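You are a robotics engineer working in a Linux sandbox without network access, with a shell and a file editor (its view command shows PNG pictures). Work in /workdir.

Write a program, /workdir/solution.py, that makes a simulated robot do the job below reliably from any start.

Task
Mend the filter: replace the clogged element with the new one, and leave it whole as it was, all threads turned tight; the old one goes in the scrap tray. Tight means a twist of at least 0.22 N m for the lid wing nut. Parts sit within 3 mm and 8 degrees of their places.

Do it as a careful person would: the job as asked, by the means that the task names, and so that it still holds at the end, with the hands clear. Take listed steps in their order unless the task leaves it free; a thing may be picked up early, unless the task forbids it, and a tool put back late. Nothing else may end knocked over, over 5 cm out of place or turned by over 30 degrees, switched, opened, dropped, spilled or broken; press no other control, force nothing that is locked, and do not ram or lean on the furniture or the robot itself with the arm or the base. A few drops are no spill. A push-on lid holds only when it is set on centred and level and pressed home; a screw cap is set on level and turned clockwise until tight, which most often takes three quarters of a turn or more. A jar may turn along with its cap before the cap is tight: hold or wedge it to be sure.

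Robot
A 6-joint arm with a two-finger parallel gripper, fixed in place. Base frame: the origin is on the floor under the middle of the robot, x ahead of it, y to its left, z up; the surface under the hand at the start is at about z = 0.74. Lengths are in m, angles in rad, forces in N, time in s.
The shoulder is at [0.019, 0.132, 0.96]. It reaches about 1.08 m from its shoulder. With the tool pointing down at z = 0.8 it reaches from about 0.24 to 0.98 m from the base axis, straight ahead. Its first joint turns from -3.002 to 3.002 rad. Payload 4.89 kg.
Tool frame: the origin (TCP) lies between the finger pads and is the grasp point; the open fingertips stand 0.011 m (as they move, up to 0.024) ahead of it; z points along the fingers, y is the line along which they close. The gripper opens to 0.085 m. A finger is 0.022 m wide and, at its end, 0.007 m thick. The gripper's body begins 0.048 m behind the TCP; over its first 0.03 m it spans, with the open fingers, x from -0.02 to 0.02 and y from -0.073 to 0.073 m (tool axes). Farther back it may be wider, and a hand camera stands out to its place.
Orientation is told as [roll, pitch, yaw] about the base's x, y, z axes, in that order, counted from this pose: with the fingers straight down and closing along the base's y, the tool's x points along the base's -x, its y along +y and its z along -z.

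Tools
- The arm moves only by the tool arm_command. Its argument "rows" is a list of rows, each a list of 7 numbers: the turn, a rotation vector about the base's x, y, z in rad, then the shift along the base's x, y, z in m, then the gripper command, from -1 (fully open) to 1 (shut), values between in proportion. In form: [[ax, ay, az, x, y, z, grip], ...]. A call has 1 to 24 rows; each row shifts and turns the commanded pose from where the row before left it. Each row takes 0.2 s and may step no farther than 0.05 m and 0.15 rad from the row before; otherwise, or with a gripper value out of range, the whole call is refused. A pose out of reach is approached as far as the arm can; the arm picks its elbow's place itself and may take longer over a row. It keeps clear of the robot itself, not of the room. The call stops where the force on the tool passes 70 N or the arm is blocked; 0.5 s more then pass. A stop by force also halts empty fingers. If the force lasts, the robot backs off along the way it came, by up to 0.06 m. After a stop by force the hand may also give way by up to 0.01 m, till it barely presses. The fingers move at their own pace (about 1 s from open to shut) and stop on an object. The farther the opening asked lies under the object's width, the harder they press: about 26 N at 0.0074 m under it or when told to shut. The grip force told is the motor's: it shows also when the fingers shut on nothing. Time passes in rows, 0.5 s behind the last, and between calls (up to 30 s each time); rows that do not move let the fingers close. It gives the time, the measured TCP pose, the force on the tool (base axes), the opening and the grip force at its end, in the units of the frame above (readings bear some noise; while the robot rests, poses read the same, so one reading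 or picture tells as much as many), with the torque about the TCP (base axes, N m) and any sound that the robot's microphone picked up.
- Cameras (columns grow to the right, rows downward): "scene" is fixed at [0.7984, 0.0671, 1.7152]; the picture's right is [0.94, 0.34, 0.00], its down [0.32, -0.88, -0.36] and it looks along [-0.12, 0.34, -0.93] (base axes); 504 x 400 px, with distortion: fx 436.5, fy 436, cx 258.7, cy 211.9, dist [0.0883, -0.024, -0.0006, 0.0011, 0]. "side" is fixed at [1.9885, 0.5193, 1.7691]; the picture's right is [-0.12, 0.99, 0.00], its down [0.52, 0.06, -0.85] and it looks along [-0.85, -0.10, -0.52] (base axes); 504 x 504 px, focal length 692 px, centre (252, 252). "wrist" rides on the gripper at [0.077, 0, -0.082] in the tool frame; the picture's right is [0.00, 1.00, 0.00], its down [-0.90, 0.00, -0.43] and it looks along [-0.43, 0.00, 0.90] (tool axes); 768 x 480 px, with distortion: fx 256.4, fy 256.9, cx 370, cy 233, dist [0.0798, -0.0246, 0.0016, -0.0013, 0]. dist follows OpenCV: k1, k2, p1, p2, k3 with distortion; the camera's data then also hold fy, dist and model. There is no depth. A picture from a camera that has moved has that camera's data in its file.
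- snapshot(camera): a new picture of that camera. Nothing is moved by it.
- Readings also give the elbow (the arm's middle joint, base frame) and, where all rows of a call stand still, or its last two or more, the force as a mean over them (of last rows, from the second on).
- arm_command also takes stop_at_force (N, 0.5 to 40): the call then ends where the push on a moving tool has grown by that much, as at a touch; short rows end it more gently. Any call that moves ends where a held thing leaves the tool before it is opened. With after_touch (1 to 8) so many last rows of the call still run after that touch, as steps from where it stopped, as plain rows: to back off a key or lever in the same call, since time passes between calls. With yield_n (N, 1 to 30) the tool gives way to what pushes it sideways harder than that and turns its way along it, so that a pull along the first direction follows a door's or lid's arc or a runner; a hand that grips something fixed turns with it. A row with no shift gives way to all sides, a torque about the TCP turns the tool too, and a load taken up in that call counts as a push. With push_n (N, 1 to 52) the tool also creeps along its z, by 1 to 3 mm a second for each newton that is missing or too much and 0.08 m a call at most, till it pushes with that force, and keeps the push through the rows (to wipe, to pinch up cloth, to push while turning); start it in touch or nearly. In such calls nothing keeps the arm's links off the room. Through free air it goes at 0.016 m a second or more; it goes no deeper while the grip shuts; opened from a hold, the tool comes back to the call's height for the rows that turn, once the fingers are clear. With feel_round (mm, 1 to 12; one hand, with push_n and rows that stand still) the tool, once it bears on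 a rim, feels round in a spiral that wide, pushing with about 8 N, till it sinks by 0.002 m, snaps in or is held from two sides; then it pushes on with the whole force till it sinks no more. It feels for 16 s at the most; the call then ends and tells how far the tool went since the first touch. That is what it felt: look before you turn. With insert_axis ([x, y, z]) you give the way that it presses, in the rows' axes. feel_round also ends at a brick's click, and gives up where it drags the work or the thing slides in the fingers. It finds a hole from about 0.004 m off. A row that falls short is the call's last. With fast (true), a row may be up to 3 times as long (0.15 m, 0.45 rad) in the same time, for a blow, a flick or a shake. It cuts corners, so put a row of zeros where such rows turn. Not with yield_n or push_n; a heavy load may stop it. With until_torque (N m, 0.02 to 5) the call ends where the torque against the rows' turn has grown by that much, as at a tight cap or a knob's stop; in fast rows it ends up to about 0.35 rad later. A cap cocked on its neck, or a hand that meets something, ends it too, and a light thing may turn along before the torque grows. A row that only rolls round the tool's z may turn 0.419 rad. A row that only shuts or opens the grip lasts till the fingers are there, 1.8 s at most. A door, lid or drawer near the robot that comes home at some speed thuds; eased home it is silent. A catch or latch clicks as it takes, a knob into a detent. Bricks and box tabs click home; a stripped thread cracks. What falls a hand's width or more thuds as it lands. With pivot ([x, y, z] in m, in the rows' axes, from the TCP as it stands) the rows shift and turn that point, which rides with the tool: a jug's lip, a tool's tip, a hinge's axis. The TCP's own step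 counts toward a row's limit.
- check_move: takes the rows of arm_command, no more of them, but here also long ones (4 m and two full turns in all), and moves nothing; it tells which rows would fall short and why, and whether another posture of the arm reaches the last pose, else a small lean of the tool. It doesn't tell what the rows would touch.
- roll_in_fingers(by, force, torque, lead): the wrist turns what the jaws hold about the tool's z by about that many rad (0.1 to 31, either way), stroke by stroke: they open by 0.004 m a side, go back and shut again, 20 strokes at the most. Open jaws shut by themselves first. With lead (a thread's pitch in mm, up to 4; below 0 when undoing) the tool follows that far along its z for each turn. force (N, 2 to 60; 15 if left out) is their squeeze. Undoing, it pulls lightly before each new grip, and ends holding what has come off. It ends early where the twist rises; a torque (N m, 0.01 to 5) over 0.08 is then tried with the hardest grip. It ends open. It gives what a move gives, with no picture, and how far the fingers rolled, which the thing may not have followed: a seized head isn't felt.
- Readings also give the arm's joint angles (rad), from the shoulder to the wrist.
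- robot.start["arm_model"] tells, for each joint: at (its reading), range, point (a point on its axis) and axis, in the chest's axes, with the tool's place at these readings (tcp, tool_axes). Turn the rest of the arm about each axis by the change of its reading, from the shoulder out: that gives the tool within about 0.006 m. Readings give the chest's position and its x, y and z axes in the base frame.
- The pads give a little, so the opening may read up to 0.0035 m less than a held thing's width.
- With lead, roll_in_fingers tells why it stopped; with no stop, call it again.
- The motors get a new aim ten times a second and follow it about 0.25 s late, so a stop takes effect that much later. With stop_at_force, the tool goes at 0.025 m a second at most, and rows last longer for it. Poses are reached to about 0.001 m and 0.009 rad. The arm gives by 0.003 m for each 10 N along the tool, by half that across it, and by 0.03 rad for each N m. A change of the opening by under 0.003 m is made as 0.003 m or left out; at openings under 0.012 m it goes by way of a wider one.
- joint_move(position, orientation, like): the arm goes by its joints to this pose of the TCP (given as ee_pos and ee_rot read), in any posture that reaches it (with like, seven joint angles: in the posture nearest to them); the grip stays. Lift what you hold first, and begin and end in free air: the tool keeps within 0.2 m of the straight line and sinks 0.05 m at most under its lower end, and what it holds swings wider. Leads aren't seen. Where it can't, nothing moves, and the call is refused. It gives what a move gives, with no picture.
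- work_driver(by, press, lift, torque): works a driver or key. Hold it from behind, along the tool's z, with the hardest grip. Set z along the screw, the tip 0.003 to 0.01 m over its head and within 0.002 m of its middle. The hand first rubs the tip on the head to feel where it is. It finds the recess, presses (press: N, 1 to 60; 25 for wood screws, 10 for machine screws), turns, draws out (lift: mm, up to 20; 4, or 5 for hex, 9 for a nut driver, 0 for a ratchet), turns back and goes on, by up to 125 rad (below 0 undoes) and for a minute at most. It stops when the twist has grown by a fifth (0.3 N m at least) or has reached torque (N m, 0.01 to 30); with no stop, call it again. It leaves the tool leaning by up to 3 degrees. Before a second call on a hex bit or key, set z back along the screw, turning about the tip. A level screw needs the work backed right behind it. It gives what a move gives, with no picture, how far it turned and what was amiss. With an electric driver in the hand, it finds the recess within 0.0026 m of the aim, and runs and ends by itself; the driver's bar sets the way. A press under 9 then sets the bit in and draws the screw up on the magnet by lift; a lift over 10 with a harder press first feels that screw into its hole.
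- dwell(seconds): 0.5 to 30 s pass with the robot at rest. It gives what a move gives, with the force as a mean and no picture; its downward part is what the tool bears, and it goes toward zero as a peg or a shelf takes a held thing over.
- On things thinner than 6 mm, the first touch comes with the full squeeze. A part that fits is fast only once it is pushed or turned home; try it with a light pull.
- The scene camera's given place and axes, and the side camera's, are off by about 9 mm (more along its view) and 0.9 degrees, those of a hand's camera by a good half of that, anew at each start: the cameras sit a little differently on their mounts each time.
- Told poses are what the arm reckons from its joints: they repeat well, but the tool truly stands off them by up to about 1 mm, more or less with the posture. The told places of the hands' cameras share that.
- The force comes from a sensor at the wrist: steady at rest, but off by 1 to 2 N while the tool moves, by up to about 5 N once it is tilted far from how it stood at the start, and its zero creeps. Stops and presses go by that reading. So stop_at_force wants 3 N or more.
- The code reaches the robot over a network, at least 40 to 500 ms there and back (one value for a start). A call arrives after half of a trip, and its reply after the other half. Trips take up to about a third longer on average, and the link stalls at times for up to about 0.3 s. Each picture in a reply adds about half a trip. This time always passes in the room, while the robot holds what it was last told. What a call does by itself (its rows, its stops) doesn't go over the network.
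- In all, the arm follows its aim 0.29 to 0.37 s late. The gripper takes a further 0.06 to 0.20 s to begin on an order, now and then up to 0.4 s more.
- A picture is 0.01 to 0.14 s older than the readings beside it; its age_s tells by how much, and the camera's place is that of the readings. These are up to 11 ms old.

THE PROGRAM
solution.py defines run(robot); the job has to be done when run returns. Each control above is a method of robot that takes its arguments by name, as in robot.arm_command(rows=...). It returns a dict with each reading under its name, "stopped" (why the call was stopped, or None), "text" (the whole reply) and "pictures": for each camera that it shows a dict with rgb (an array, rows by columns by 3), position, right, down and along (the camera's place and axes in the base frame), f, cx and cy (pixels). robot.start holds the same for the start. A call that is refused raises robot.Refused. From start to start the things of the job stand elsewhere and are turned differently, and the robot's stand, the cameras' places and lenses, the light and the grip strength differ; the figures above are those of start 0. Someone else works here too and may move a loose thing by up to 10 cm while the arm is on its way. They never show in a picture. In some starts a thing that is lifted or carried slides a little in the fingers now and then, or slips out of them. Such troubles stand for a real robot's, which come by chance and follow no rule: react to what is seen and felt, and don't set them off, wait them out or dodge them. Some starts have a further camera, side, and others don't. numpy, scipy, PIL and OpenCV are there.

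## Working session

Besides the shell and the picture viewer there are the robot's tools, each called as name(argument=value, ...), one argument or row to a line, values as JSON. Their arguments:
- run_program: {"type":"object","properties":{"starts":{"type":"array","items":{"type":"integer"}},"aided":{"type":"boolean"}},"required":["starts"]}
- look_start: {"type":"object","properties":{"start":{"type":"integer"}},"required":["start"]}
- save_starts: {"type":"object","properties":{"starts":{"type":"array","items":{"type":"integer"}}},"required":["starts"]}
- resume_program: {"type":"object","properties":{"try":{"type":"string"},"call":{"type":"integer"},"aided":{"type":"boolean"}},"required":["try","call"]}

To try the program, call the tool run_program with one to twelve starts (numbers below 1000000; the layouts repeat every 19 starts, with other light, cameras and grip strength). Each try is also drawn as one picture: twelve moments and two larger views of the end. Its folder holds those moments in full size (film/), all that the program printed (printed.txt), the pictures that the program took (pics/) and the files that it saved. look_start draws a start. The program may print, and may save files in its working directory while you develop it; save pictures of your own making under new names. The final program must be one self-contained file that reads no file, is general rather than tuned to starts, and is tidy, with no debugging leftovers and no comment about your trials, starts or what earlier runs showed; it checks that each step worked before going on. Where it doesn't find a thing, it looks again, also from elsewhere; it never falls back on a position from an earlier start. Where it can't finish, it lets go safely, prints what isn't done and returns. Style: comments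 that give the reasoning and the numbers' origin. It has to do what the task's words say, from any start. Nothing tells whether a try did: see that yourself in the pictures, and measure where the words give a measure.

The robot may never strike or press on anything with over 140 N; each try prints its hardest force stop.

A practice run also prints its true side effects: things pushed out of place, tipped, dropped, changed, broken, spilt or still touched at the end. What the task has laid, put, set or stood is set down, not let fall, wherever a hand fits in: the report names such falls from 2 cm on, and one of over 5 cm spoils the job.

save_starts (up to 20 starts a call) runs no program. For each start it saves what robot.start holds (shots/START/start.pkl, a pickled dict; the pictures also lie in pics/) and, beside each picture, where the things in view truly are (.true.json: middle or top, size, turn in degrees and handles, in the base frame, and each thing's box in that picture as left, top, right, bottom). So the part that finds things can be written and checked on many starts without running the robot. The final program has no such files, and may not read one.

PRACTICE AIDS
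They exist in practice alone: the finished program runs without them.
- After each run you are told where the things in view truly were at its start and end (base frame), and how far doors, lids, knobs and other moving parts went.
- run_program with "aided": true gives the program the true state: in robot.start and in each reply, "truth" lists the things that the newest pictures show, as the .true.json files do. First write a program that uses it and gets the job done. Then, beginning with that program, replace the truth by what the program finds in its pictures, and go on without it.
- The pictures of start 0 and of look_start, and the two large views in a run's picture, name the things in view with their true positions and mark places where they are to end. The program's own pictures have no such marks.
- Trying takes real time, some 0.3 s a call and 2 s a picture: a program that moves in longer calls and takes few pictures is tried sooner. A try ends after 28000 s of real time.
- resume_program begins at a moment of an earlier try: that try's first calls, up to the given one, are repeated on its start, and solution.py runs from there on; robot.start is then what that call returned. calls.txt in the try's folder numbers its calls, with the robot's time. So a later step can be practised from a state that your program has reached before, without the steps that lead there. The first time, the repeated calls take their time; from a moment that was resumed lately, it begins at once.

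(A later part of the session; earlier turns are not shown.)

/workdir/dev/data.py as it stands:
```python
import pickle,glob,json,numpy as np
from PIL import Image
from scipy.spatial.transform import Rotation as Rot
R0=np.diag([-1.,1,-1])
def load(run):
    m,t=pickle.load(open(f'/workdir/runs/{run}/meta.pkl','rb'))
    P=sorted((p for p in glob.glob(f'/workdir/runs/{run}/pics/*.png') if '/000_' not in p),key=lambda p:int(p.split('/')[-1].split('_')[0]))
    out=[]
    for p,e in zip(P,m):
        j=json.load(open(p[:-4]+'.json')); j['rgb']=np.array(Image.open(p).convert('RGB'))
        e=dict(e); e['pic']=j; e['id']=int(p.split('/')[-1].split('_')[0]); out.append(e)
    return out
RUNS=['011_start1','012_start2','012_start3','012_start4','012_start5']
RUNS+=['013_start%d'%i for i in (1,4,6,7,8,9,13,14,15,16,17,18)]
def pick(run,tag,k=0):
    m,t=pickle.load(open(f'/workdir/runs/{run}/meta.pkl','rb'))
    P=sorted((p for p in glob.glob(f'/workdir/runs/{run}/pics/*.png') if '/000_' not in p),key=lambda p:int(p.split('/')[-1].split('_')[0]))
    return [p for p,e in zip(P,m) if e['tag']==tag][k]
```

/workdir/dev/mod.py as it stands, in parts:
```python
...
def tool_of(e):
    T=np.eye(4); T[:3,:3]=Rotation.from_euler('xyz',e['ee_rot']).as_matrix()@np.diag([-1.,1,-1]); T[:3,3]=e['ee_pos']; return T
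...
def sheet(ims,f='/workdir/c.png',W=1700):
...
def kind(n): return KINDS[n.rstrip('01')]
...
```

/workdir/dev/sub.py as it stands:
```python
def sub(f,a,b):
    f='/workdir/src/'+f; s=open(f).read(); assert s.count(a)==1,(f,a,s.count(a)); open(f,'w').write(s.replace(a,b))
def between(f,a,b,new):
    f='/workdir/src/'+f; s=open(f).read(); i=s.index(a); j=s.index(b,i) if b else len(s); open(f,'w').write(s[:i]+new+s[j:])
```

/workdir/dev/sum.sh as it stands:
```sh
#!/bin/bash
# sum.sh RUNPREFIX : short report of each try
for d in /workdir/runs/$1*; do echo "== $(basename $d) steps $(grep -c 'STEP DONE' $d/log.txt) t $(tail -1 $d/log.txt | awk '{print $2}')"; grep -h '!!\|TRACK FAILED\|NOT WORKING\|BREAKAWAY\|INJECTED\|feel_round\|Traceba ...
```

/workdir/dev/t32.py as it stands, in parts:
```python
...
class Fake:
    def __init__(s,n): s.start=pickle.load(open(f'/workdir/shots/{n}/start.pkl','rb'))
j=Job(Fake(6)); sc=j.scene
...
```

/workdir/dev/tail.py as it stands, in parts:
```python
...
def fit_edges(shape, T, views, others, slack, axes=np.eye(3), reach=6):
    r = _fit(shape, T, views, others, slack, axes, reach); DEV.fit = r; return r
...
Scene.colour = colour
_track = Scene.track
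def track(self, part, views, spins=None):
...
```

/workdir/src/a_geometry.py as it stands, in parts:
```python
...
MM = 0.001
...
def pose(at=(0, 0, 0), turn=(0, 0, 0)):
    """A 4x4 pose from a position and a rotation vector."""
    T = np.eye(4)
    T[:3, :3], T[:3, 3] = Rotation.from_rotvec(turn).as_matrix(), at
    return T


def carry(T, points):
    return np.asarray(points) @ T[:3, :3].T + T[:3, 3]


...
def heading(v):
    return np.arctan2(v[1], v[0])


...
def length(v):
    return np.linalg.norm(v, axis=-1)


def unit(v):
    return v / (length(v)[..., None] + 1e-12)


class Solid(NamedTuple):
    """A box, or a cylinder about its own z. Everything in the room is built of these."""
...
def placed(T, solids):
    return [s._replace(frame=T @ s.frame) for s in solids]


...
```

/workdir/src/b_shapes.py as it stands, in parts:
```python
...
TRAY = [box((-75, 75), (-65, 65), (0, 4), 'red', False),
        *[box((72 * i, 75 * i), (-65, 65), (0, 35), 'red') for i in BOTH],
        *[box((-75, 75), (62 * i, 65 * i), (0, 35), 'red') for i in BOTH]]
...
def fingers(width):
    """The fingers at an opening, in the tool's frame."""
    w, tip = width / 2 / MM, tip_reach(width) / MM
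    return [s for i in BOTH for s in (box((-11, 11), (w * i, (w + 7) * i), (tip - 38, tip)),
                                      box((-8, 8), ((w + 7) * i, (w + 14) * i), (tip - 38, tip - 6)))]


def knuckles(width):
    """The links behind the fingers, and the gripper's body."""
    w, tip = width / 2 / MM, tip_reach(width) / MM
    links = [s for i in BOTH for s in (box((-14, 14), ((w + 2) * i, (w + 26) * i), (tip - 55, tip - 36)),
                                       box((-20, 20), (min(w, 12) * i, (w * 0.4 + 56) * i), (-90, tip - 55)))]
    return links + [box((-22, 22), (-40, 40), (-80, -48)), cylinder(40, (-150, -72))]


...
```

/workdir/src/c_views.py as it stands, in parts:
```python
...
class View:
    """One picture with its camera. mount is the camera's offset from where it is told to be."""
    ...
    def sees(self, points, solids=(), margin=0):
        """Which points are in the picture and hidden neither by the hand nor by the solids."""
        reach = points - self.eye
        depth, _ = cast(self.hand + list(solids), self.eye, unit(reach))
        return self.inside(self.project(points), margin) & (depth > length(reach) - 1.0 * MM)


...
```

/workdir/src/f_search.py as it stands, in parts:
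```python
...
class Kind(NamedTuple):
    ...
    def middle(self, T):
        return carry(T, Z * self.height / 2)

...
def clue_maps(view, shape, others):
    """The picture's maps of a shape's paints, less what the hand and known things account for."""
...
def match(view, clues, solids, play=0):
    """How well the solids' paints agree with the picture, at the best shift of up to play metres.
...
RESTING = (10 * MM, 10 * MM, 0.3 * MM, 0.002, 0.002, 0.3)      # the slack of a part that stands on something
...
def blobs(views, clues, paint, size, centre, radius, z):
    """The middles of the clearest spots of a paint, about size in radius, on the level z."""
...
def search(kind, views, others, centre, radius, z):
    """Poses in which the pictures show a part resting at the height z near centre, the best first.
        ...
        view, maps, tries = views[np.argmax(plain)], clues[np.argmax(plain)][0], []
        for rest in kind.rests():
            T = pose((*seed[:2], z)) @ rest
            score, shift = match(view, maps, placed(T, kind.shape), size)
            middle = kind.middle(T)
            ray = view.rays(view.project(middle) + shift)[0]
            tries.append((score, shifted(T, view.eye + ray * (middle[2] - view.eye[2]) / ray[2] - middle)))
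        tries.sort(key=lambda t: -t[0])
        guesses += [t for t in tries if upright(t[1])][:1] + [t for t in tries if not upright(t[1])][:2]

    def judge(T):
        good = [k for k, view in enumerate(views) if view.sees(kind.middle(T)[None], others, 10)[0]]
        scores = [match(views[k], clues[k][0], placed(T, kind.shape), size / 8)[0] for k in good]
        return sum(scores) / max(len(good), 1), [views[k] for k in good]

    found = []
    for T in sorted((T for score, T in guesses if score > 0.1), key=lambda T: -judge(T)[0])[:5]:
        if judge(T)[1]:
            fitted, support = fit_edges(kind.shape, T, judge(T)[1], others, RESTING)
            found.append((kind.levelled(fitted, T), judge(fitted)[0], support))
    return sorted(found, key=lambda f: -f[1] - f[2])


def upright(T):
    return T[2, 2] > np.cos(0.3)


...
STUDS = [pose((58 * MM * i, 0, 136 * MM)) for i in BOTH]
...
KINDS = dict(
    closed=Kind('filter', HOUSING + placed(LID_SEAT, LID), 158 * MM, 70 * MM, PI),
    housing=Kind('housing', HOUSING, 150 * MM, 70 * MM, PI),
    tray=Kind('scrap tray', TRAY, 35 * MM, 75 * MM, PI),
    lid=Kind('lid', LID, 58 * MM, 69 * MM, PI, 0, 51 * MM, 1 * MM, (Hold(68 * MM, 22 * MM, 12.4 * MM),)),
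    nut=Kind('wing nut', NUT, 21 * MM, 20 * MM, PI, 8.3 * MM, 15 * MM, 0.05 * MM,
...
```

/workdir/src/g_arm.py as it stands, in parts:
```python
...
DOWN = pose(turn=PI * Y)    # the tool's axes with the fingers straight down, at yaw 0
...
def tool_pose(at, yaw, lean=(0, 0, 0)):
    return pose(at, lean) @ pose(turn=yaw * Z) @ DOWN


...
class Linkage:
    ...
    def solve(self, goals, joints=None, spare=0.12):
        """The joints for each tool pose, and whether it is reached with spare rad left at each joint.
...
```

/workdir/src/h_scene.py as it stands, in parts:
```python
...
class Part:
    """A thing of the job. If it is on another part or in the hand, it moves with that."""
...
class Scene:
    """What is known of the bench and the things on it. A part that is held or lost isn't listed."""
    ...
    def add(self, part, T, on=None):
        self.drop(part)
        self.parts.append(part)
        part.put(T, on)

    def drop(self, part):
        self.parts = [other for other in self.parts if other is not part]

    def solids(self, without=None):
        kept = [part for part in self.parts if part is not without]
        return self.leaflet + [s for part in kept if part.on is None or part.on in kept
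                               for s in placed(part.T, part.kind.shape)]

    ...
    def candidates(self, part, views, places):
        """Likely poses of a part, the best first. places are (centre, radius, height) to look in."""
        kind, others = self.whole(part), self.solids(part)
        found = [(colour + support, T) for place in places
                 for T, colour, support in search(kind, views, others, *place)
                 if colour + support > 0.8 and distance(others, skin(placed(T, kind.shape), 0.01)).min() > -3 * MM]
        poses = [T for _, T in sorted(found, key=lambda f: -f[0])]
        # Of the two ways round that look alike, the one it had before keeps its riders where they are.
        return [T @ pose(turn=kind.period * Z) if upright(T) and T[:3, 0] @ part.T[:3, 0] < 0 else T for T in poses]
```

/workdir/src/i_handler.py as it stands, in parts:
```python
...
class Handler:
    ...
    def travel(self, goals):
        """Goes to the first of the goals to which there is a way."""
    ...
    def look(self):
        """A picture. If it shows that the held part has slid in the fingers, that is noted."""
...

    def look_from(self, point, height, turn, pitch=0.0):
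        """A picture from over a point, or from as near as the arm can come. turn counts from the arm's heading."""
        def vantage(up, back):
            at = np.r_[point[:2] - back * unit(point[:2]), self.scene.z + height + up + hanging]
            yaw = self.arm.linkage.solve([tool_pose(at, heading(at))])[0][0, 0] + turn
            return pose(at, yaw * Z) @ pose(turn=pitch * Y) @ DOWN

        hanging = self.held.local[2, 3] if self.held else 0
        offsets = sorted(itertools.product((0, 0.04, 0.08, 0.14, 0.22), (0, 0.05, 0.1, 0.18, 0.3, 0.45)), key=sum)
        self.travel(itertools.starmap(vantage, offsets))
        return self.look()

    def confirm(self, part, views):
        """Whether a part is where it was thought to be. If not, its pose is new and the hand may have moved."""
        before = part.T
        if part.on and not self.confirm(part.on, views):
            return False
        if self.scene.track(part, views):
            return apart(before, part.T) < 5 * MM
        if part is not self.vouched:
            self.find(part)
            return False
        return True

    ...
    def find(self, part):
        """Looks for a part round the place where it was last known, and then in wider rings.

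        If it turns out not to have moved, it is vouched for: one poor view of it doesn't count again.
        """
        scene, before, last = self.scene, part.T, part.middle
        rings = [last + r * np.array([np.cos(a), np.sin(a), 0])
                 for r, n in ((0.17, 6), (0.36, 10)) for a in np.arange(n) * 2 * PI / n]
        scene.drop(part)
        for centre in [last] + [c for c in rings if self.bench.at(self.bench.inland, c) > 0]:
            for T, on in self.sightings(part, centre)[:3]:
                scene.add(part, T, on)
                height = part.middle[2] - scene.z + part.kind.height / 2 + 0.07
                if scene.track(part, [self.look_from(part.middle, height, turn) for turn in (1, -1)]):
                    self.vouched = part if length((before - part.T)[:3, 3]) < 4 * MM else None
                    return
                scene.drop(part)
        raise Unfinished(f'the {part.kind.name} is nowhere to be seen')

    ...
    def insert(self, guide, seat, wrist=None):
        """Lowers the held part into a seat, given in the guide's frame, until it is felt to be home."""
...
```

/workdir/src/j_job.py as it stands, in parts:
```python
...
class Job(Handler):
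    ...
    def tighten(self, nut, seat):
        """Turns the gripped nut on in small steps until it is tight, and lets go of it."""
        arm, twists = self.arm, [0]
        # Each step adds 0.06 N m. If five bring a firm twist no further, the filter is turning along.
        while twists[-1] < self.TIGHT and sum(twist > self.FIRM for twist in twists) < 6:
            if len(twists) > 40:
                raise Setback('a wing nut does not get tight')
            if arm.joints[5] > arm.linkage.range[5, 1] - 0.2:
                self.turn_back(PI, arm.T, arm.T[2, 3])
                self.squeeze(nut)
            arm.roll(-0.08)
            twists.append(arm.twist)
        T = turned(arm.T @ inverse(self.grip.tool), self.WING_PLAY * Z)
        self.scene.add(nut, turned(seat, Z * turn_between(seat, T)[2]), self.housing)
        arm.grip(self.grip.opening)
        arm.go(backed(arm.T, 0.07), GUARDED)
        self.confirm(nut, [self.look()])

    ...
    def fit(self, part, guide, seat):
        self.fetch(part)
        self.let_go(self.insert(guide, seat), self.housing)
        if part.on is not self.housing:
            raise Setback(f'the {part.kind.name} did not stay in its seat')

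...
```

```bash
cd /workdir && cat > dev/new.py <<'EOF'
from mod import *
import json
from PIL import Image
def load2(run):
    meta,states=pickle.load(open(f'/workdir/runs/{run}/meta.pkl','rb'))
    P=sorted((p for p in glob.glob(f'/workdir/runs/{run}/pics/*.png') if '/000_' not in p),key=lambda p:int(p.split('/')[-1].split('_')[0]))
    out=[]
    for p,e in zip(P,meta):
        e=dict(e); e['path']=p; e['tool']=tool_of(e); out.append(e)
    return out,states
def view2(e,mount):
    j=json.load(open(e['path'][:-4]+'.json')); j['rgb']=np.array(Image.open(e['path']).convert('RGB'))
    v=View(j,mount,placed(e['tool'],fingers(e['width'])+knuckles(e['width'])))
    if e['held']:
        k=[k for k in KINDS.values() if k.name==e['held'][0]][0]; v.hand+=placed(e['tool']@e['held'][1],k.shape)
    return v
def scene2(st):
    class J(Job):
        def __init__(s):
            s.scene=Scene(); s.bench=None; s.held=s.grip=s.vouched=None
            s.housing,s.lid,s.spring,s.old,s.new,s.tray=(Part(KINDS[n]) for n in('housing','lid','spring','old','new','tray')); s.nuts=[Part(KINDS['nut']) for _ in STUDS]
    j=J(); j.scene.z=st['z']; j.scene.leaflet=[Solid(*s) for s in st['leaflet']]
    j.names=dict(housing=j.housing,lid=j.lid,spring=j.spring,old=j.old,new=j.new,tray=j.tray,nut0=j.nuts[0],nut1=j.nuts[1])
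    for k,p in j.names.items(): j.scene.add(p,st['parts'][k][0],j.housing if st['parts'][k][1] else None)
    return j
EOF
cat > dev/t40.py <<'EOF'
from new import *
for run in sys.argv[1:]:
    D,S=load2(run); j=scene2(S[0]); V=[view2(e,S[0]['mount']) for e in D[:10]]
    T=j.tray.T; j.scene.drop(j.tray); j.scene.drop(j.new); H=j.housing.T
    r=search(j.tray.kind,V,j.scene.solids(),H[:3,3],0.45,0.74)
    print(run,'true',T[:3,3],[(t[:3,3],round(c,2),round(s,2)) for t,c,s in r[:3]])
    if len(sys.argv)==2:
        print([ (np.round(match(v,clue_maps(v,TRAY,j.scene.solids())[0],placed(T,TRAY),0.005)[0],2), v.sees(j.tray.kind.middle(T)[None],j.scene.solids(),10)[0]) for v in V])
        print(blobs(V,[clue_maps(v,TRAY,j.scene.solids()) for v in V],'red',0.075,H[:3,3],0.45,0.74+0.017))
        sheet([cv2.resize(v.rgb,None,fx=.5,fy=.5) for v in V])
EOF
cd dev && python t40.py 018_start9
```

```text
018_start9 true [0.47 0.11 0.74] [(array([0.46, 0.12, 0.74]), 0.5, 0.15)]
[(np.float64(0.62), np.True_), (np.float64(0.61), np.False_), (np.float64(0.63), np.True_), (np.float64(0.67), np.True_), (np.float64(0.63), np.True_), (np.float64(0.42), np.False_), (np.float64(0.62), np.True_), (np.float64(0.6), np.True_), (np.float64(0.48), np.True_), (np.float64(0.63), np.True_)]
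[[0.42 0.11 0.76]]
```

View /workdir/c.png

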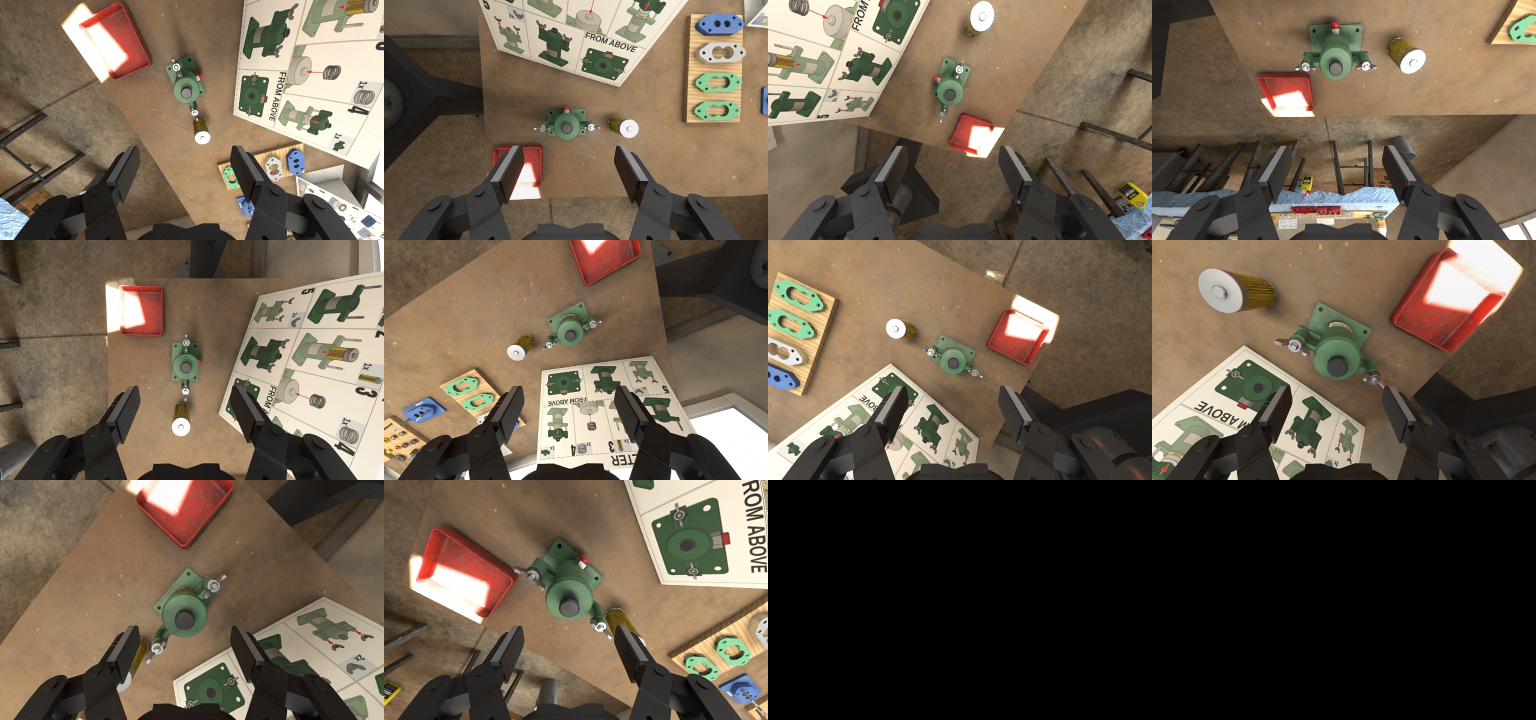

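```bash
cd /workdir && cat dev/sub.py && python - <<'EOF'
import sys; sys.path.insert(0,'dev')
from sub import *
sub('src/f_search.py',"""        guesses += [t for t in tries if upright(t[1])][:1] + [t for t in tries if not upright(t[1])][:2]
""","""        guesses += [t for t in tries if upright(t[1])][:3] + [t for t in tries if not upright(t[1])][:2]
""")
sub('src/f_search.py',"""            fitted, support = fit_edges(kind.shape, T, judge(T)[1], others, RESTING)
""","""            # Glare can hide a part of the paint and so put the guess off; a wider fit makes up for that.
            starts = T, fit_edges(kind.shape, T, judge(T)[1], others, RESTING, reach=14)[0]
            fitted, support = max((fit_edges(kind.shape, U, judge(T)[1], others, RESTING) for U in starts),
                                  key=lambda fit: fit[1])
""")
EOF
cd dev && python t40.py $(cd ../runs; ls -d 018_* 014_*)
```

```text
def sub(f,a,b):
    f='/workdir/src/'+f; s=open(f).read(); assert s.count(a)==1,(f,a,s.count(a)); open(f,'w').write(s.replace(a,b))
def between(f,a,b,new):
    f='/workdir/src/'+f; s=open(f).read(); i=s.index(a); j=s.index(b,i) if b else len(s); open(f,'w').write(s[:i]+new+s[j:])
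014_start1 true [0.54 0.04 0.74] [(array([0.54, 0.04, 0.74]), 0.82, 0.37)]
014_start6 true [0.57 0.08 0.74] [(array([0.57, 0.08, 0.74]), 0.88, 0.4)]
018_start0 true [0.57 0.22 0.74] [(array([0.57, 0.22, 0.74]), 0.89, 0.44)]
018_start10 true [0.64 0.08 0.74] [(array([0.64, 0.08, 0.74]), 0.91, 0.38)]
018_start11 true [0.61 0.04 0.74] [(array([0.61, 0.04, 0.74]), 0.89, 0.36)]
018_start12 true [0.68 0.11 0.74] [(array([0.68, 0.11, 0.74]), 0.88, 0.41)]
018_start13 true [0.61 0.11 0.74] [(array([0.61, 0.11, 0.74]), 0.9, 0.4)]
018_start2 true [0.54 0.19 0.74] [(array([0.54, 0.19, 0.74]), 0.87, 0.44)]
018_start3 true [0.54 0.11 0.74] [(array([0.54, 0.11, 0.74]), 0.91, 0.31)]
018_start4 true [0.68 0.19 0.74] [(array([0.68, 0.19, 0.74]), 0.9, 0.4)]
018_start5 true [0.65 0.15 0.74] [(array([0.65, 0.15, 0.74]), 0.9, 0.4)]
018_start7 true [0.5  0.15 0.74] [(array([0.5 , 0.15, 0.74]), 0.92, 0.37)]
018_start8 true [0.5  0.15 0.74] [(array([0.5 , 0.15, 0.74]), 0.91, 0.43)]
018_start9 true [0.47 0.11 0.74] [(array([0.46, 0.12, 0.74]), 0.5, 0.15)]Traceback (most recent call last):
  File "<stdin>", line 3, in <module>
  File "/workdir/dev/sub.py", line 2, in sub
    f='/workdir/src/'+f; s=open(f).read(); assert s.count(a)==1,(f,a,s.count(a)); open(f,'w').write(s.replace(a,b))
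                           ~~~~^^^
FileNotFoundError: [Errno 2] No such file or directory: '/workdir/src/src/f_search.py'
```

```bash
cd /workdir && python - <<'EOF'
import sys; sys.path.insert(0,'dev')
from sub import *
sub('f_search.py',"""        guesses += [t for t in tries if upright(t[1])][:1] + [t for t in tries if not upright(t[1])][:2]
""","""        guesses += [t for t in tries if upright(t[1])][:2] + [t for t in tries if not upright(t[1])][:2]
""")
sub('f_search.py',"""            fitted, support = fit_edges(kind.shape, T, judge(T)[1], others, RESTING)
""","""            # Glare can hide some of the paint and so put the guess off; a wider fit makes up for that.
            starts = T, fit_edges(kind.shape, T, judge(T)[1], others, RESTING, reach=14)[0]
            fitted, support = max((fit_edges(kind.shape, U, judge(T)[1], others, RESTING) for U in starts),
                                  key=lambda fit: fit[1])
""")
EOF
cd dev && time python t40.py 018_start9 018_start3 014_start1
```

```text
018_start9 true [0.47 0.11 0.74] [(array([0.47, 0.11, 0.74]), 0.61, 0.41), (array([0.46, 0.12, 0.74]), 0.58, 0.3)]
018_start3 true [0.54 0.11 0.74] [(array([0.54, 0.11, 0.74]), 0.91, 0.37), (array([0.55, 0.12, 0.74]), 0.69, 0.14)]
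014_start1 true [0.54 0.04 0.74] [(array([0.54, 0.04, 0.74]), 0.82, 0.38), (array([0.54, 0.04, 0.74]), 0.82, 0.36)]
real	0m6.558s
user	0m8.366s
sys	0m0.191s
```

save_starts(
  starts=[1000,1001,1002,1003,1004,1005,1006,1007,1008,1009,1010,1011,1012,1013,1014,1015,1016,1017,1018,1019],
)

```text
shots/1000: start.pkl, pics/000_scene.true.json, pics/000_wrist.true.json, pics/000_side.true.json
shots/1001: start.pkl, pics/000_scene.true.json, pics/000_wrist.true.json, pics/000_side.true.json
shots/1002: start.pkl, pics/000_scene.true.json, pics/000_wrist.true.json, pics/000_side.true.json
shots/1003: start.pkl, pics/000_scene.true.json, pics/000_wrist.true.json, pics/000_side.true.json
shots/1004: start.pkl, pics/000_scene.true.json, pics/000_wrist.true.json, pics/000_side.true.json
shots/1005: start.pkl, pics/000_scene.true.json, pics/000_wrist.true.json, pics/000_side.true.json
shots/1006: start.pkl, pics/000_scene.true.json, pics/000_wrist.true.json, pics/000_side.true.json
shots/1007: start.pkl, pics/000_scene.true.json, pics/000_wrist.true.json, pics/000_side.true.json
shots/1008: start.pkl, pics/000_scene.true.json, pics/000_wrist.true.json, pics/000_side.true.json
shots/1009: start.pkl, pics/000_scene.true.json, pics/000_wrist.true.json, pics/000_side.true.json
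shots/1010: start.pkl, pics/000_scene.true.json, pics/000_wrist.true.json, pics/000_side.true.json
shots/1011: start.pkl, pics/000_scene.true.json, pics/000_wrist.true.json, pics/000_side.true.json
shots/1012: start.pkl, pics/000_scene.true.json, pics/000_wrist.true.json, pics/000_side.true.json
shots/1013: start.pkl, pics/000_scene.true.json, pics/000_wrist.true.json, pics/000_side.true.json
shots/1014: start.pkl, pics/000_scene.true.json, pics/000_wrist.true.json, pics/000_side.true.json
shots/1015: start.pkl, pics/000_scene.true.json, pics/000_wrist.true.json, pics/000_side.true.json
shots/1016: start.pkl, pics/000_scene.true.json, pics/000_wrist.true.json, pics/000_side.true.json
shots/1017: start.pkl, pics/000_scene.true.json, pics/000_wrist.true.json, pics/000_side.true.json
shots/1018: start.pkl, pics/000_scene.true.json, pics/000_wrist.true.json, pics/000_side.true.json
shots/1019: start.pkl, pics/000_scene.true.json, pics/000_wrist.true.json, pics/000_side.true.json
```

save_starts(
  starts=[1020,1021,1022,1023,1024,1025,1026,1027,1028,1029,1030,1031,1032,1033,1034,1035,1036,1037,1038,1039],
)

```text
shots/1020: start.pkl, pics/000_scene.true.json, pics/000_wrist.true.json, pics/000_side.true.json
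shots/1021: start.pkl, pics/000_scene.true.json, pics/000_wrist.true.json, pics/000_side.true.json
shots/1022: start.pkl, pics/000_scene.true.json, pics/000_wrist.true.json, pics/000_side.true.json
shots/1023: start.pkl, pics/000_scene.true.json, pics/000_wrist.true.json, pics/000_side.true.json
shots/1024: start.pkl, pics/000_scene.true.json, pics/000_wrist.true.json, pics/000_side.true.json
shots/1025: start.pkl, pics/000_scene.true.json, pics/000_wrist.true.json, pics/000_side.true.json
shots/1026: start.pkl, pics/000_scene.true.json, pics/000_wrist.true.json, pics/000_side.true.json
shots/1027: start.pkl, pics/000_scene.true.json, pics/000_wrist.true.json, pics/000_side.true.json
shots/1028: start.pkl, pics/000_scene.true.json, pics/000_wrist.true.json, pics/000_side.true.json
shots/1029: start.pkl, pics/000_scene.true.json, pics/000_wrist.true.json, pics/000_side.true.json
shots/1030: start.pkl, pics/000_scene.true.json, pics/000_wrist.true.json, pics/000_side.true.json
shots/1031: start.pkl, pics/000_scene.true.json, pics/000_wrist.true.json, pics/000_side.true.json
shots/1032: start.pkl, pics/000_scene.true.json, pics/000_wrist.true.json, pics/000_side.true.json
shots/1033: start.pkl, pics/000_scene.true.json, pics/000_wrist.true.json, pics/000_side.true.json
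shots/1034: start.pkl, pics/000_scene.true.json, pics/000_wrist.true.json, pics/000_side.true.json
shots/1035: start.pkl, pics/000_scene.true.json, pics/000_wrist.true.json, pics/000_side.true.json
shots/1036: start.pkl, pics/000_scene.true.json, pics/000_wrist.true.json, pics/000_side.true.json
shots/1037: start.pkl, pics/000_scene.true.json, pics/000_wrist.true.json, pics/000_side.true.json
shots/1038: start.pkl, pics/000_scene.true.json, pics/000_wrist.true.json, pics/000_side.true.json
shots/1039: start.pkl, pics/000_scene.true.json, pics/000_wrist.true.json, pics/000_side.true.json
```

```bash
cd /workdir/dev && cat > t41.py <<'EOF'
from new import *
ims=[]
for n in range(1000,1040):
    s=pickle.load(open(f'/workdir/shots/{n}/start.pkl','rb'))
    im=cv2.resize(np.asarray(s['pictures']['wrist']['rgb'])[...,:3],None,fx=.36,fy=.36,interpolation=cv2.INTER_AREA)
    cv2.putText(im,str(n),(3,14),0,.5,(255,255,0),1); ims.append(im)
sheet(ims)
EOF
python t41.py
```

```text
(no output)
```

View /workdir/c.png

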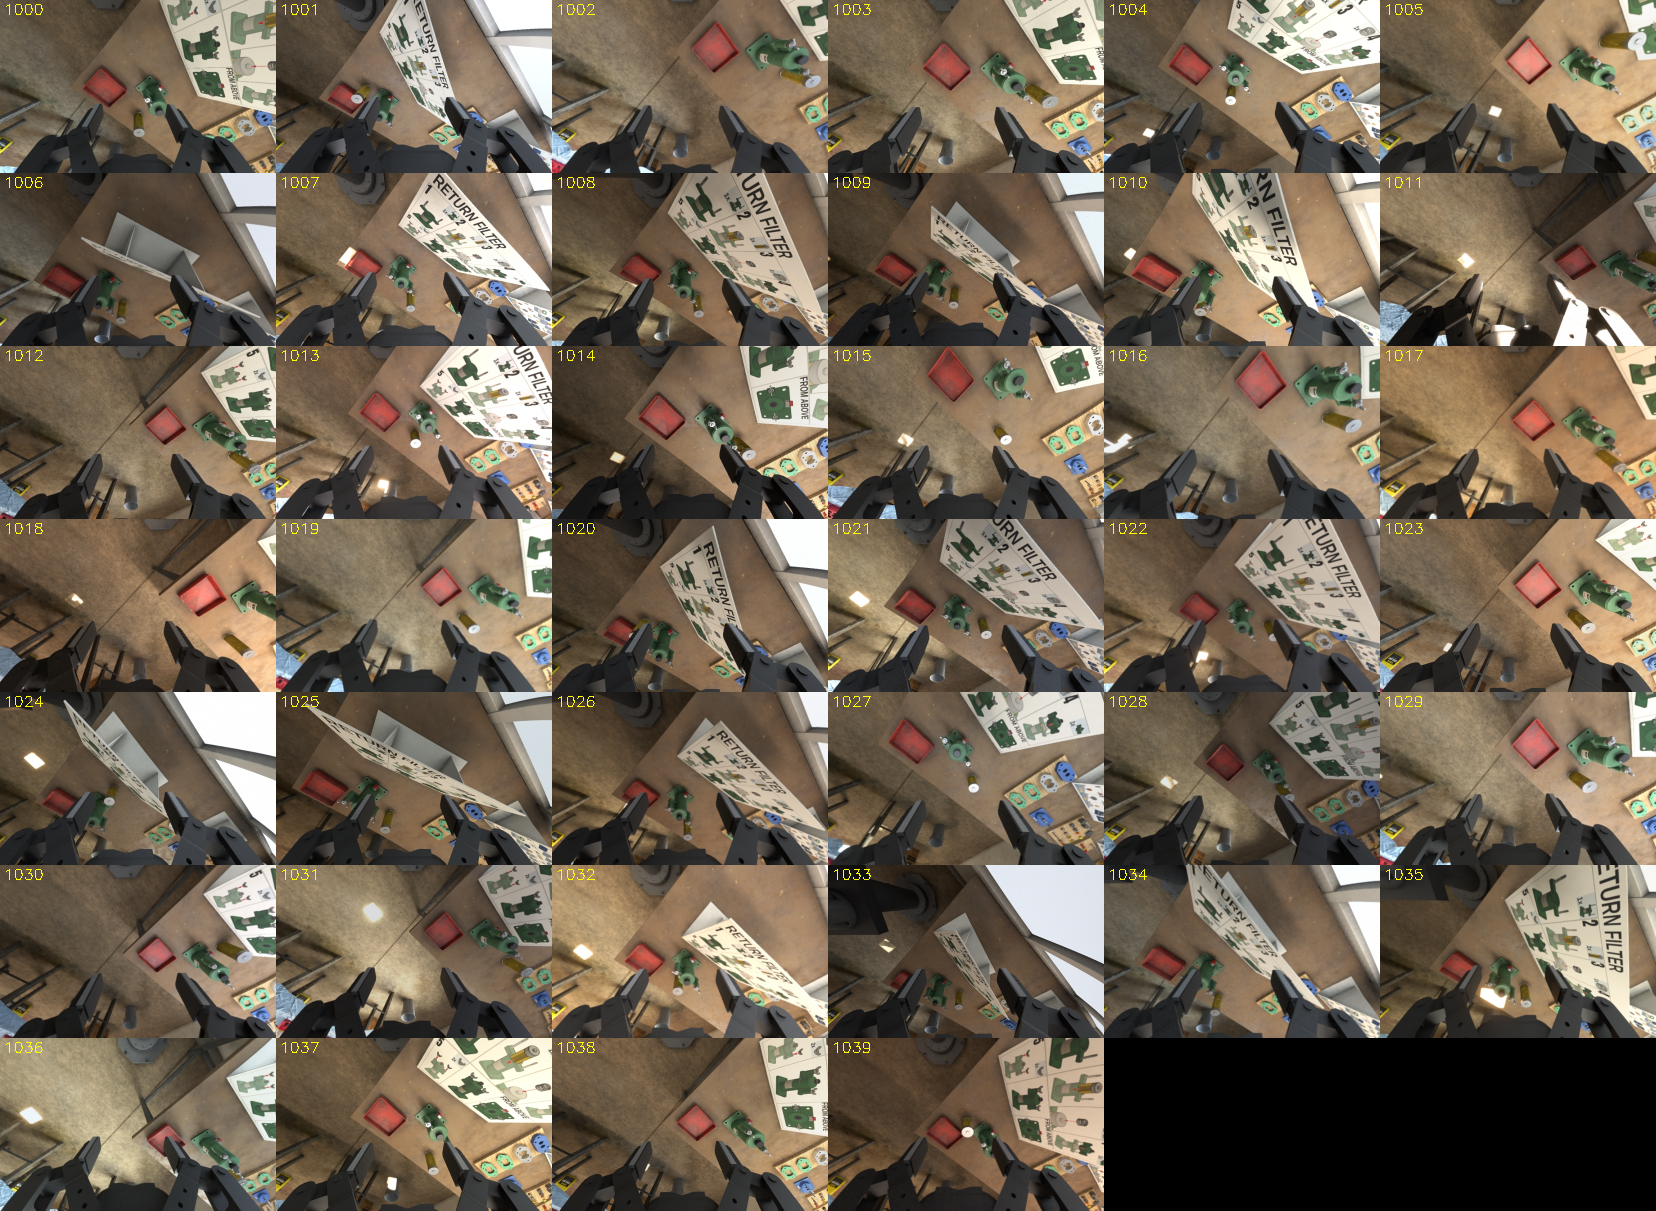

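```bash
cd /workdir && python - <<'EOF'
import sys; sys.path.insert(0,'dev')
from sub import *
sub('h_scene.py',"""        poses = [T for _, T in sorted(found, key=lambda f: -f[0])]
""","""        poses = []
        for _, T in sorted(found, key=lambda f: -f[0]):
            if all(length(carry(T, Z * kind.height) - carry(U, Z * kind.height)) > 6 * MM for U in poses):
                poses.append(T)
""")
between('i_handler.py',"    def look_from(","    def confirm(",'''    def vantages(self, point, height, turn, pitch=0.0):
        """Tool poses over a point, and then ever farther from that. turn counts from the arm's heading."""
        hanging = self.held.local[2, 3] if self.held else 0
        for up, back in sorted(itertools.product((0, 0.04, 0.08, 0.14, 0.22), (0, 0.05, 0.1, 0.18, 0.3, 0.45)), key=sum):
            at = np.r_[point[:2] - back * unit(point[:2]), self.scene.z + height + up + hanging]
            yaw = self.arm.linkage.solve([tool_pose(at, heading(at))])[0][0, 0] + turn
            yield pose(at, yaw * Z) @ pose(turn=pitch * Y) @ DOWN

    def look_from(self, point, height, turn, pitch=0.0):
        self.travel(self.vantages(point, height, turn, pitch))
        return self.look()

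''')
sub('i_handler.py',"""        for centre in [last] + [c for c in rings if self.bench.at(self.bench.inland, c) > 0]:
""","""        for centre in [last] + [c for c in rings if self.bench.at(self.bench.inland, c) > 0]:
            if not any(map(self.route, self.vantages(centre, 0.21, -2))):
                continue
""")
sub('j_job.py',"If five bring","If six bring")
EOF
sed -i 's/^_track = Scene.track/_measure = Scene.measure\ndef measure(self, part, views, spins=None):\n    r = _measure(self, part, views, spins)\n    if traceback.extract_stack()[-2].name == "sightings": say("sighting", part.kind.name, "seated" if part.on else "loose", r[0][:3, 3] * 1000, "%.2f" % r[1], versus(part, r[0]))\n    return r\nScene.measure = measure\n_track = Scene.track/' dev/tail.py
./build.sh dev/tail.py dev/check.py
```

```text
1791 solution.py
```

run_program(
  starts=[4,5,1007,1011,1035,1028],
  aided=true,
)

```text
start 4: the program ran to its end; ended at 905 s after 516 calls; force stops 0; side effects: none; picture: runs/021_start4/film.png
truly, at the start (base frame, m): new element middle [0.638, 0.489, 0.796], turned -29.0 degrees; filter lid middle [0.694, 0.398, 0.869], turned 45.0 degrees; lid wing nut middle [0.653, 0.356, 0.886], turned 45.0 degrees; lid wing nut middle [0.735, 0.439, 0.886], turned 45.0 degrees; scrap top [0.68, 0.185, 0.744], turned 45.0 degrees
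truly, at the end (base frame, m): new element middle [0.696, 0.397, 0.808], turned -42.0 degrees; filter lid middle [0.697, 0.397, 0.869], turned 43.0 degrees; lid wing nut middle [0.655, 0.357, 0.886], turned 53.0 degrees; lid wing nut middle [0.739, 0.437, 0.886], turned -138.0 degrees; clogged element middle [0.681, 0.186, 0.8], turned 30.0 degrees; scrap top [0.68, 0.185, 0.744], turned 45.0 degrees; filter housing middle [0.695, 0.399, 0.815], turned 43.0 degrees; return filter leaflet middle [0.482, 0.56, 0.873], turned 50.0 degrees; scrap tray middle [0.68, 0.185, 0.757], turned 45.0 degrees
The filter is mended.

start 5: the program ran to its end; ended at 878 s after 493 calls; force stops 0; side effects: none; picture: runs/021_start5/film.png
truly, at the start (base frame, m): new element middle [0.815, 0.541, 0.796], turned 50.0 degrees; filter lid middle [0.659, 0.362, 0.869], turned 45.0 degrees; lid wing nut middle [0.618, 0.321, 0.886], turned 45.0 degrees; lid wing nut middle [0.7, 0.403, 0.886], turned 45.0 degrees; scrap top [0.645, 0.15, 0.744], turned 45.0 degrees; return filter leaflet middle [0.505, 0.474, 0.873], turned 46.0 degrees; filter housing middle [0.657, 0.364, 0.815], turned 45.0 degrees; scrap tray middle [0.645, 0.15, 0.757], turned 45.0 degrees
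truly, at the end (base frame, m): new element middle [0.66, 0.361, 0.808], turned 24.0 degrees; filter lid middle [0.659, 0.36, 0.869], turned 45.0 degrees; lid wing nut middle [0.618, 0.32, 0.886], turned -126.0 degrees; lid wing nut middle [0.701, 0.401, 0.886], turned 51.0 degrees; clogged element middle [0.643, 0.149, 0.8], turned 30.0 degrees; scrap top [0.645, 0.15, 0.744], turned 45.0 degrees; filter housing middle [0.658, 0.362, 0.815], turned 44.0 degrees; return filter leaflet middle [0.505, 0.474, 0.873], turned 46.0 degrees; scrap tray middle [0.645, 0.15, 0.757], turned 45.0 degrees
The filter is mended.

start 1007: the program ran to its end; ended at 859 s after 465 calls; force stops 0; side effects: none; picture: runs/021_start1007/film.png
truly, at the start (base frame, m): new element middle [0.791, 0.475, 0.796], turned 159.0 degrees; filter lid middle [0.588, 0.433, 0.869], turned 45.0 degrees; lid wing nut middle [0.547, 0.392, 0.886], turned 45.0 degrees; lid wing nut middle [0.629, 0.474, 0.886], turned 45.0 degrees; scrap top [0.574, 0.221, 0.744], turned 45.0 degrees; return filter leaflet middle [0.41, 0.643, 0.873], turned 52.0 degrees; filter housing middle [0.586, 0.435, 0.815], turned 45.0 degrees
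truly, at the end (base frame, m): new element middle [0.592, 0.44, 0.808], turned 149.0 degrees; filter lid middle [0.593, 0.44, 0.869], turned 34.0 degrees; lid wing nut middle [0.544, 0.407, 0.886], turned -137.0 degrees; lid wing nut middle [0.64, 0.473, 0.886], turned 166.0 degrees; clogged element middle [0.574, 0.221, 0.8], turned 30.0 degrees; scrap top [0.574, 0.221, 0.744], turned 45.0 degrees; filter housing middle [0.591, 0.442, 0.815], turned 34.0 degrees; return filter leaflet middle [0.41, 0.643, 0.873], turned 52.0 degrees; scrap tray middle [0.574, 0.221, 0.757], turned 45.0 degrees
The filter is mended.

start 1011: the program ran to its end; ended at 818 s after 471 calls; force stops 0; side effects: none; picture: runs/021_start1011/film.png
truly, at the start (base frame, m): new element middle [0.638, 0.489, 0.796], turned -29.0 degrees; filter lid middle [0.694, 0.398, 0.869], turned 45.0 degrees; lid wing nut middle [0.653, 0.356, 0.886], turned 45.0 degrees; lid wing nut middle [0.735, 0.439, 0.886], turned 45.0 degrees; scrap top [0.68, 0.185, 0.744], turned 45.0 degrees
truly, at the end (base frame, m): new element middle [0.693, 0.398, 0.808], turned -31.0 degrees; filter lid middle [0.694, 0.397, 0.869], turned 45.0 degrees; lid wing nut middle [0.653, 0.357, 0.886], turned 52.0 degrees; lid wing nut middle [0.735, 0.439, 0.886], turned -130.0 degrees; clogged element middle [0.679, 0.183, 0.8], turned 30.0 degrees; scrap top [0.68, 0.185, 0.744], turned 45.0 degrees; filter housing middle [0.692, 0.4, 0.815], turned 45.0 degrees; return filter leaflet middle [0.482, 0.56, 0.873], turned 50.0 degrees; scrap tray middle [0.68, 0.185, 0.757], turned 45.0 degrees
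The filter is mended.

start 1035: the program ran to its end; ended at 919 s after 520 calls; force stops 0; side effects: none; picture: runs/021_start1035/film.png
truly, at the start (base frame, m): new element middle [0.606, 0.436, 0.796], turned -157.0 degrees; filter lid middle [0.482, 0.327, 0.869], turned 45.0 degrees; lid wing nut middle [0.441, 0.286, 0.886], turned 45.0 degrees; lid wing nut middle [0.523, 0.368, 0.886], turned 45.0 degrees; scrap top [0.468, 0.115, 0.744], turned 45.0 degrees; return filter leaflet middle [0.296, 0.524, 0.873], turned 28.0 degrees; filter housing middle [0.48, 0.329, 0.815], turned 45.0 degrees
truly, at the end (base frame, m): new element middle [0.481, 0.326, 0.808], turned -167.0 degrees; filter lid middle [0.482, 0.326, 0.869], turned 45.0 degrees; lid wing nut middle [0.441, 0.285, 0.886], turned 46.0 degrees; lid wing nut middle [0.523, 0.367, 0.886], turned 52.0 degrees; clogged element middle [0.463, 0.112, 0.8], turned 30.0 degrees; scrap top [0.468, 0.115, 0.744], turned 45.0 degrees; filter housing middle [0.48, 0.328, 0.815], turned 45.0 degrees; scrap tray middle [0.468, 0.115, 0.757], turned 45.0 degrees; return filter leaflet middle [0.296, 0.524, 0.873], turned 28.0 degrees
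The filter is mended.

start 1028: the program ran to its end; ended at 941 s after 466 calls; force stops 0; side effects: none; picture: runs/021_start1028/film.png
truly, at the start (base frame, m): new element middle [0.685, 0.487, 0.796], turned 68.0 degrees; filter lid middle [0.553, 0.397, 0.869], turned 45.0 degrees; lid wing nut middle [0.512, 0.356, 0.886], turned 45.0 degrees; lid wing nut middle [0.594, 0.438, 0.886], turned 45.0 degrees; scrap top [0.539, 0.185, 0.744], turned 45.0 degrees; scrap tray middle [0.539, 0.185, 0.757], turned 45.0 degrees; filter housing middle [0.551, 0.4, 0.815], turned 45.0 degrees
truly, at the end (base frame, m): new element middle [0.554, 0.397, 0.808], turned 71.0 degrees; filter lid middle [0.553, 0.397, 0.869], turned 44.0 degrees; lid wing nut middle [0.512, 0.357, 0.886], turned 59.0 degrees; lid wing nut middle [0.595, 0.438, 0.887], turned -147.0 degrees; clogged element middle [0.538, 0.183, 0.8], turned 15.0 degrees; scrap top [0.539, 0.185, 0.744], turned 45.0 degrees; filter housing middle [0.551, 0.4, 0.815], turned 44.0 degrees; return filter leaflet middle [0.424, 0.604, 0.873], turned 51.0 degrees; scrap tray middle [0.539, 0.185, 0.757], turned 45.0 degrees
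The filter is mended.
```

```bash
cd /workdir; dev/sum.sh 021 200 | head -120
```

```text
== 021_start1007 steps 12 t 859
264 497  'feel_round': 3} Mz 0.03 q6 -0.30 : [0.0003, -0.0003, -0.0302] stopped in row 3: it sank and bears again, or is held from two sides; 
430 814 BREAKAWAY 0.37 [-37. -34. -31. -29. -21. -20. -14. -10. -11. -3. 0. 2. 2. 9. 16. 20. 42.]
458 849 BREAKAWAY 0.38 [-10. -10. -7. -5. -3. -2. 3. 4. 0. -9. -17. -27. -38. -37. -31. -29. -25.]
== 021_start1011 steps 12 t 818
281 512  'feel_round': 3} Mz -0.03 q6 -0.65 : [0.0008, 0.0007, -0.0005]
438 780 BREAKAWAY 0.44 [-13. -11. -9. -4. -3. -1. 2. 5. -2. -13. -24. -32. -43. -44. -40. -36. -27.]
464 809 BREAKAWAY 0.43 [-11. -11. -6. -7. -4. -3. 1. 7. -5. -11. -28. -43. -37. -33. -30. -27. -22.]
== 021_start1028 steps 12 t 940
285 591  'feel_round': 3} Mz 0.03 q6 -2.92 : [-0.001, -0.0005, -0.0088] stopped in row 3: it sank and bears again, or is held from two sides; 
433 891 BREAKAWAY 0.43 [-43. -30. -36. -23. -30. -27. -21. -16. -11. -11. -9. -5. -6. -5. -9. -7. -5.]
459 930 BREAKAWAY 0.28 [ -8. -10. -8. -3. -2. 1. 5. 5. -3. -14. -26. -28. -21. -21. -16. -11. -6.]
== 021_start1035 steps 12 t 919
163 321 !! Setback a part slipped out of the fingers
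165 325 > find lid
299 549 inhand wing nut pic 62 s 0.54 [-0.8 -0.3 1.4] [-0.2 -2.1 -0.1] NOT WORKING err [-0.8 0.5 -0.4] yaw -0.2 tilt 0
384 706 inhand wing nut pic 73 s 0.59 [-0.9 -0.5 1.7] [-0.1 -1.7 0.3] NOT WORKING err [0.3 0.3 0.7] yaw 0.7 tilt 0
487 878 BREAKAWAY 0.39 [-11. -7. -4. -2. -1. 0. 2. 8. 0. -9. -19. -32. -39. -33. -34. -30. -22.]
513 910 BREAKAWAY 0.32 [ -7. -7. -5. -1. -1. 0. 4. 6. 0. -9. -17. -29. -32. -29. -22. -18. -17.]
== 021_start4 steps 12 t 905
 88 174 !! Setback a part slipped out of the fingers
 90 177 > find wing nut
309 563  'feel_round': 3} Mz -0.01 q6 -0.64 : [0.0005, 0.0012, -0.0008] stopped in row 3: it sank and bears again, or is held from two sides; 
370 680 !! Setback a part slipped out of the fingers
372 683 > find wing nut
483 867 BREAKAWAY 0.37 [-13. -9. -7. -6. -3. 3. 5. 8. -1. -14. -24. -37. -31. -27. -23. -20. -18.]
509 896 BREAKAWAY 0.37 [-14. -8. -6. -6. -2. 2. 4. 8. -1. -12. -26. -36. -37. -33. -28. -24. -21.]
== 021_start5 steps 12 t 878
213 406 inhand new element pic 35 s 0.61 [-0. -0.1 0.2] [ 0. -0.2 -0. ] NOT WORKING err [0.4 0.1 0.1] yaw 0.0 tilt 0
292 535 inhand wing nut pic 59 s 0.53 [0.6 0.5 0.3] [ 0. -1.7 -0.2] NOT WORKING err [ 0.4 -0.2 0.4] yaw -0.3 tilt 0
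460 838 BREAKAWAY 0.46 [-11. -8. -9. -6. -3. 7. 0. 6. -4. -11. -21. -30. -46. -40. -36. -31. -29.]
486 868 BREAKAWAY 0.38 [ -9. -9. -7. -5. -3. -3. -1. 6. -3. -12. -20. -32. -38. -32. -26. -27. -20.]
```

```bash
cd /workdir && grep -n 'tighten' runs/021_start1007/log.txt; awk '/> tighten/{f=1} f{print} /STEP DONE/{f=0}' runs/021_start1007/log.txt | sed 's/  */ /g' | cut -c1-170 | head -70
```

```text
449:329  637   > tighten wing nut
532:399  773   > tighten wing nut
329 637 > tighten wing nut
330 638 . 1 d [0. 0. 0.] r -0.08 -> [630.2 473.8 902.5] w 16.0 F [ 0.3 -0.6 0.1] Mz 0.22 q6 -2.40
331 639 . 1 d [0. 0. 0.] r -0.08 -> [630.2 473.8 902.5] w 16.0 F [ 0.6 -0.4 0.2] Mz 0.28 q6 -2.32
332 640 . 1 d [0. 0. 0.] r -0.08 -> [630.4 473.7 902.5] w 16.0 F [ 0.4 -0.6 0.4] Mz 0.34 q6 -2.24
333 641 . 1 d [0. 0. 0.] r -0.08 -> [630.5 473.7 902.5] w 16.0 F [ 0.1 -0.4 0.1] Mz 0.43 q6 -2.16
334 642 . 1 d [0. 0. 0.] r -0.08 -> [630.5 473.7 902.5] w 16.3 F [ 0.8 -0.7 0.8] Mz 0.49 q6 -2.09
335 644 . 1 d [0. 0. 0.] r 0.00 -> [630.4 473.7 902.5] w 36.4 F [ 0.6 -0.6 0.7] Mz 0.00 q6 -2.07
336 645 . 5 d [ 0.4 -0.1 70. ] r 0.00 -> [630.4 474. 972.5] w 36.4 F [ 0.1 -0.3 0.3] Mz 0.02 q6 -2.07
337 645 track housing 1 pic 56 s 0.59 c 0.93 moved [-0.2 0.2 0. ] -0.2 err [ 0.7 0.6 -0. ] yaw -0.2 tilt 0
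337 645 track wing nut 1 pic 56 s 0.52 c 0.00 moved [-0. -0. -0.1] 5.1 err [-0.2 0.4 0.5] yaw -1.4 tilt 0
337 645 STEP DONE 10
399 773 > tighten wing nut
400 774 . 1 d [0. 0. 0.] r -0.08 -> [547.5 392.6 901.7] w 16.0 F [0.3 0.1 0.3] Mz 0.23 q6 -0.09
401 775 . 1 d [0. 0. 0.] r -0.08 -> [547.5 392.6 901.7] w 16.0 F [ 0.6 -0.3 0.8] Mz 0.28 q6 -0.01
402 776 . 1 d [0. 0. 0.] r -0.08 -> [547.5 392.6 901.7] w 16.0 F [-0.2 -0.4 0.3] Mz 0.36 q6 0.07
403 777 . 1 d [0. 0. 0.] r -0.08 -> [547.4 392.6 901.7] w 16.0 F [ 0. -0.3 0.4] Mz 0.44 q6 0.14
404 778 . 1 d [0. 0. 0.] r -0.08 -> [547.4 392.6 901.6] w 16.3 F [ 0.7 -0.5 0.6] Mz 0.53 q6 0.22
405 779 . 1 d [0. 0. 0.] r 0.00 -> [547.4 392.6 901.7] w 36.4 F [-0.2 -0.7 0.4] Mz 0.00 q6 0.24
406 781 . 5 d [-0.1 -0.1 70. ] r 0.00 -> [547.3 392.4 972.2] w 36.4 F [ 0.4 0.7 -0.1] Mz 0.00 q6 0.24
407 781 track housing 1 pic 62 s 0.54 c 0.93 moved [-0.4 0.5 0. ] -0.5 err [-0.7 0.5 -0. ] yaw 0.2 tilt 0
407 781 track wing nut 1 pic 62 s 0.56 c 0.00 moved [ 0. -0. 0.2] 7.4 err [-1.4 1. 0.5] yaw -0.3 tilt 0
407 781 STEP DONE 11
```

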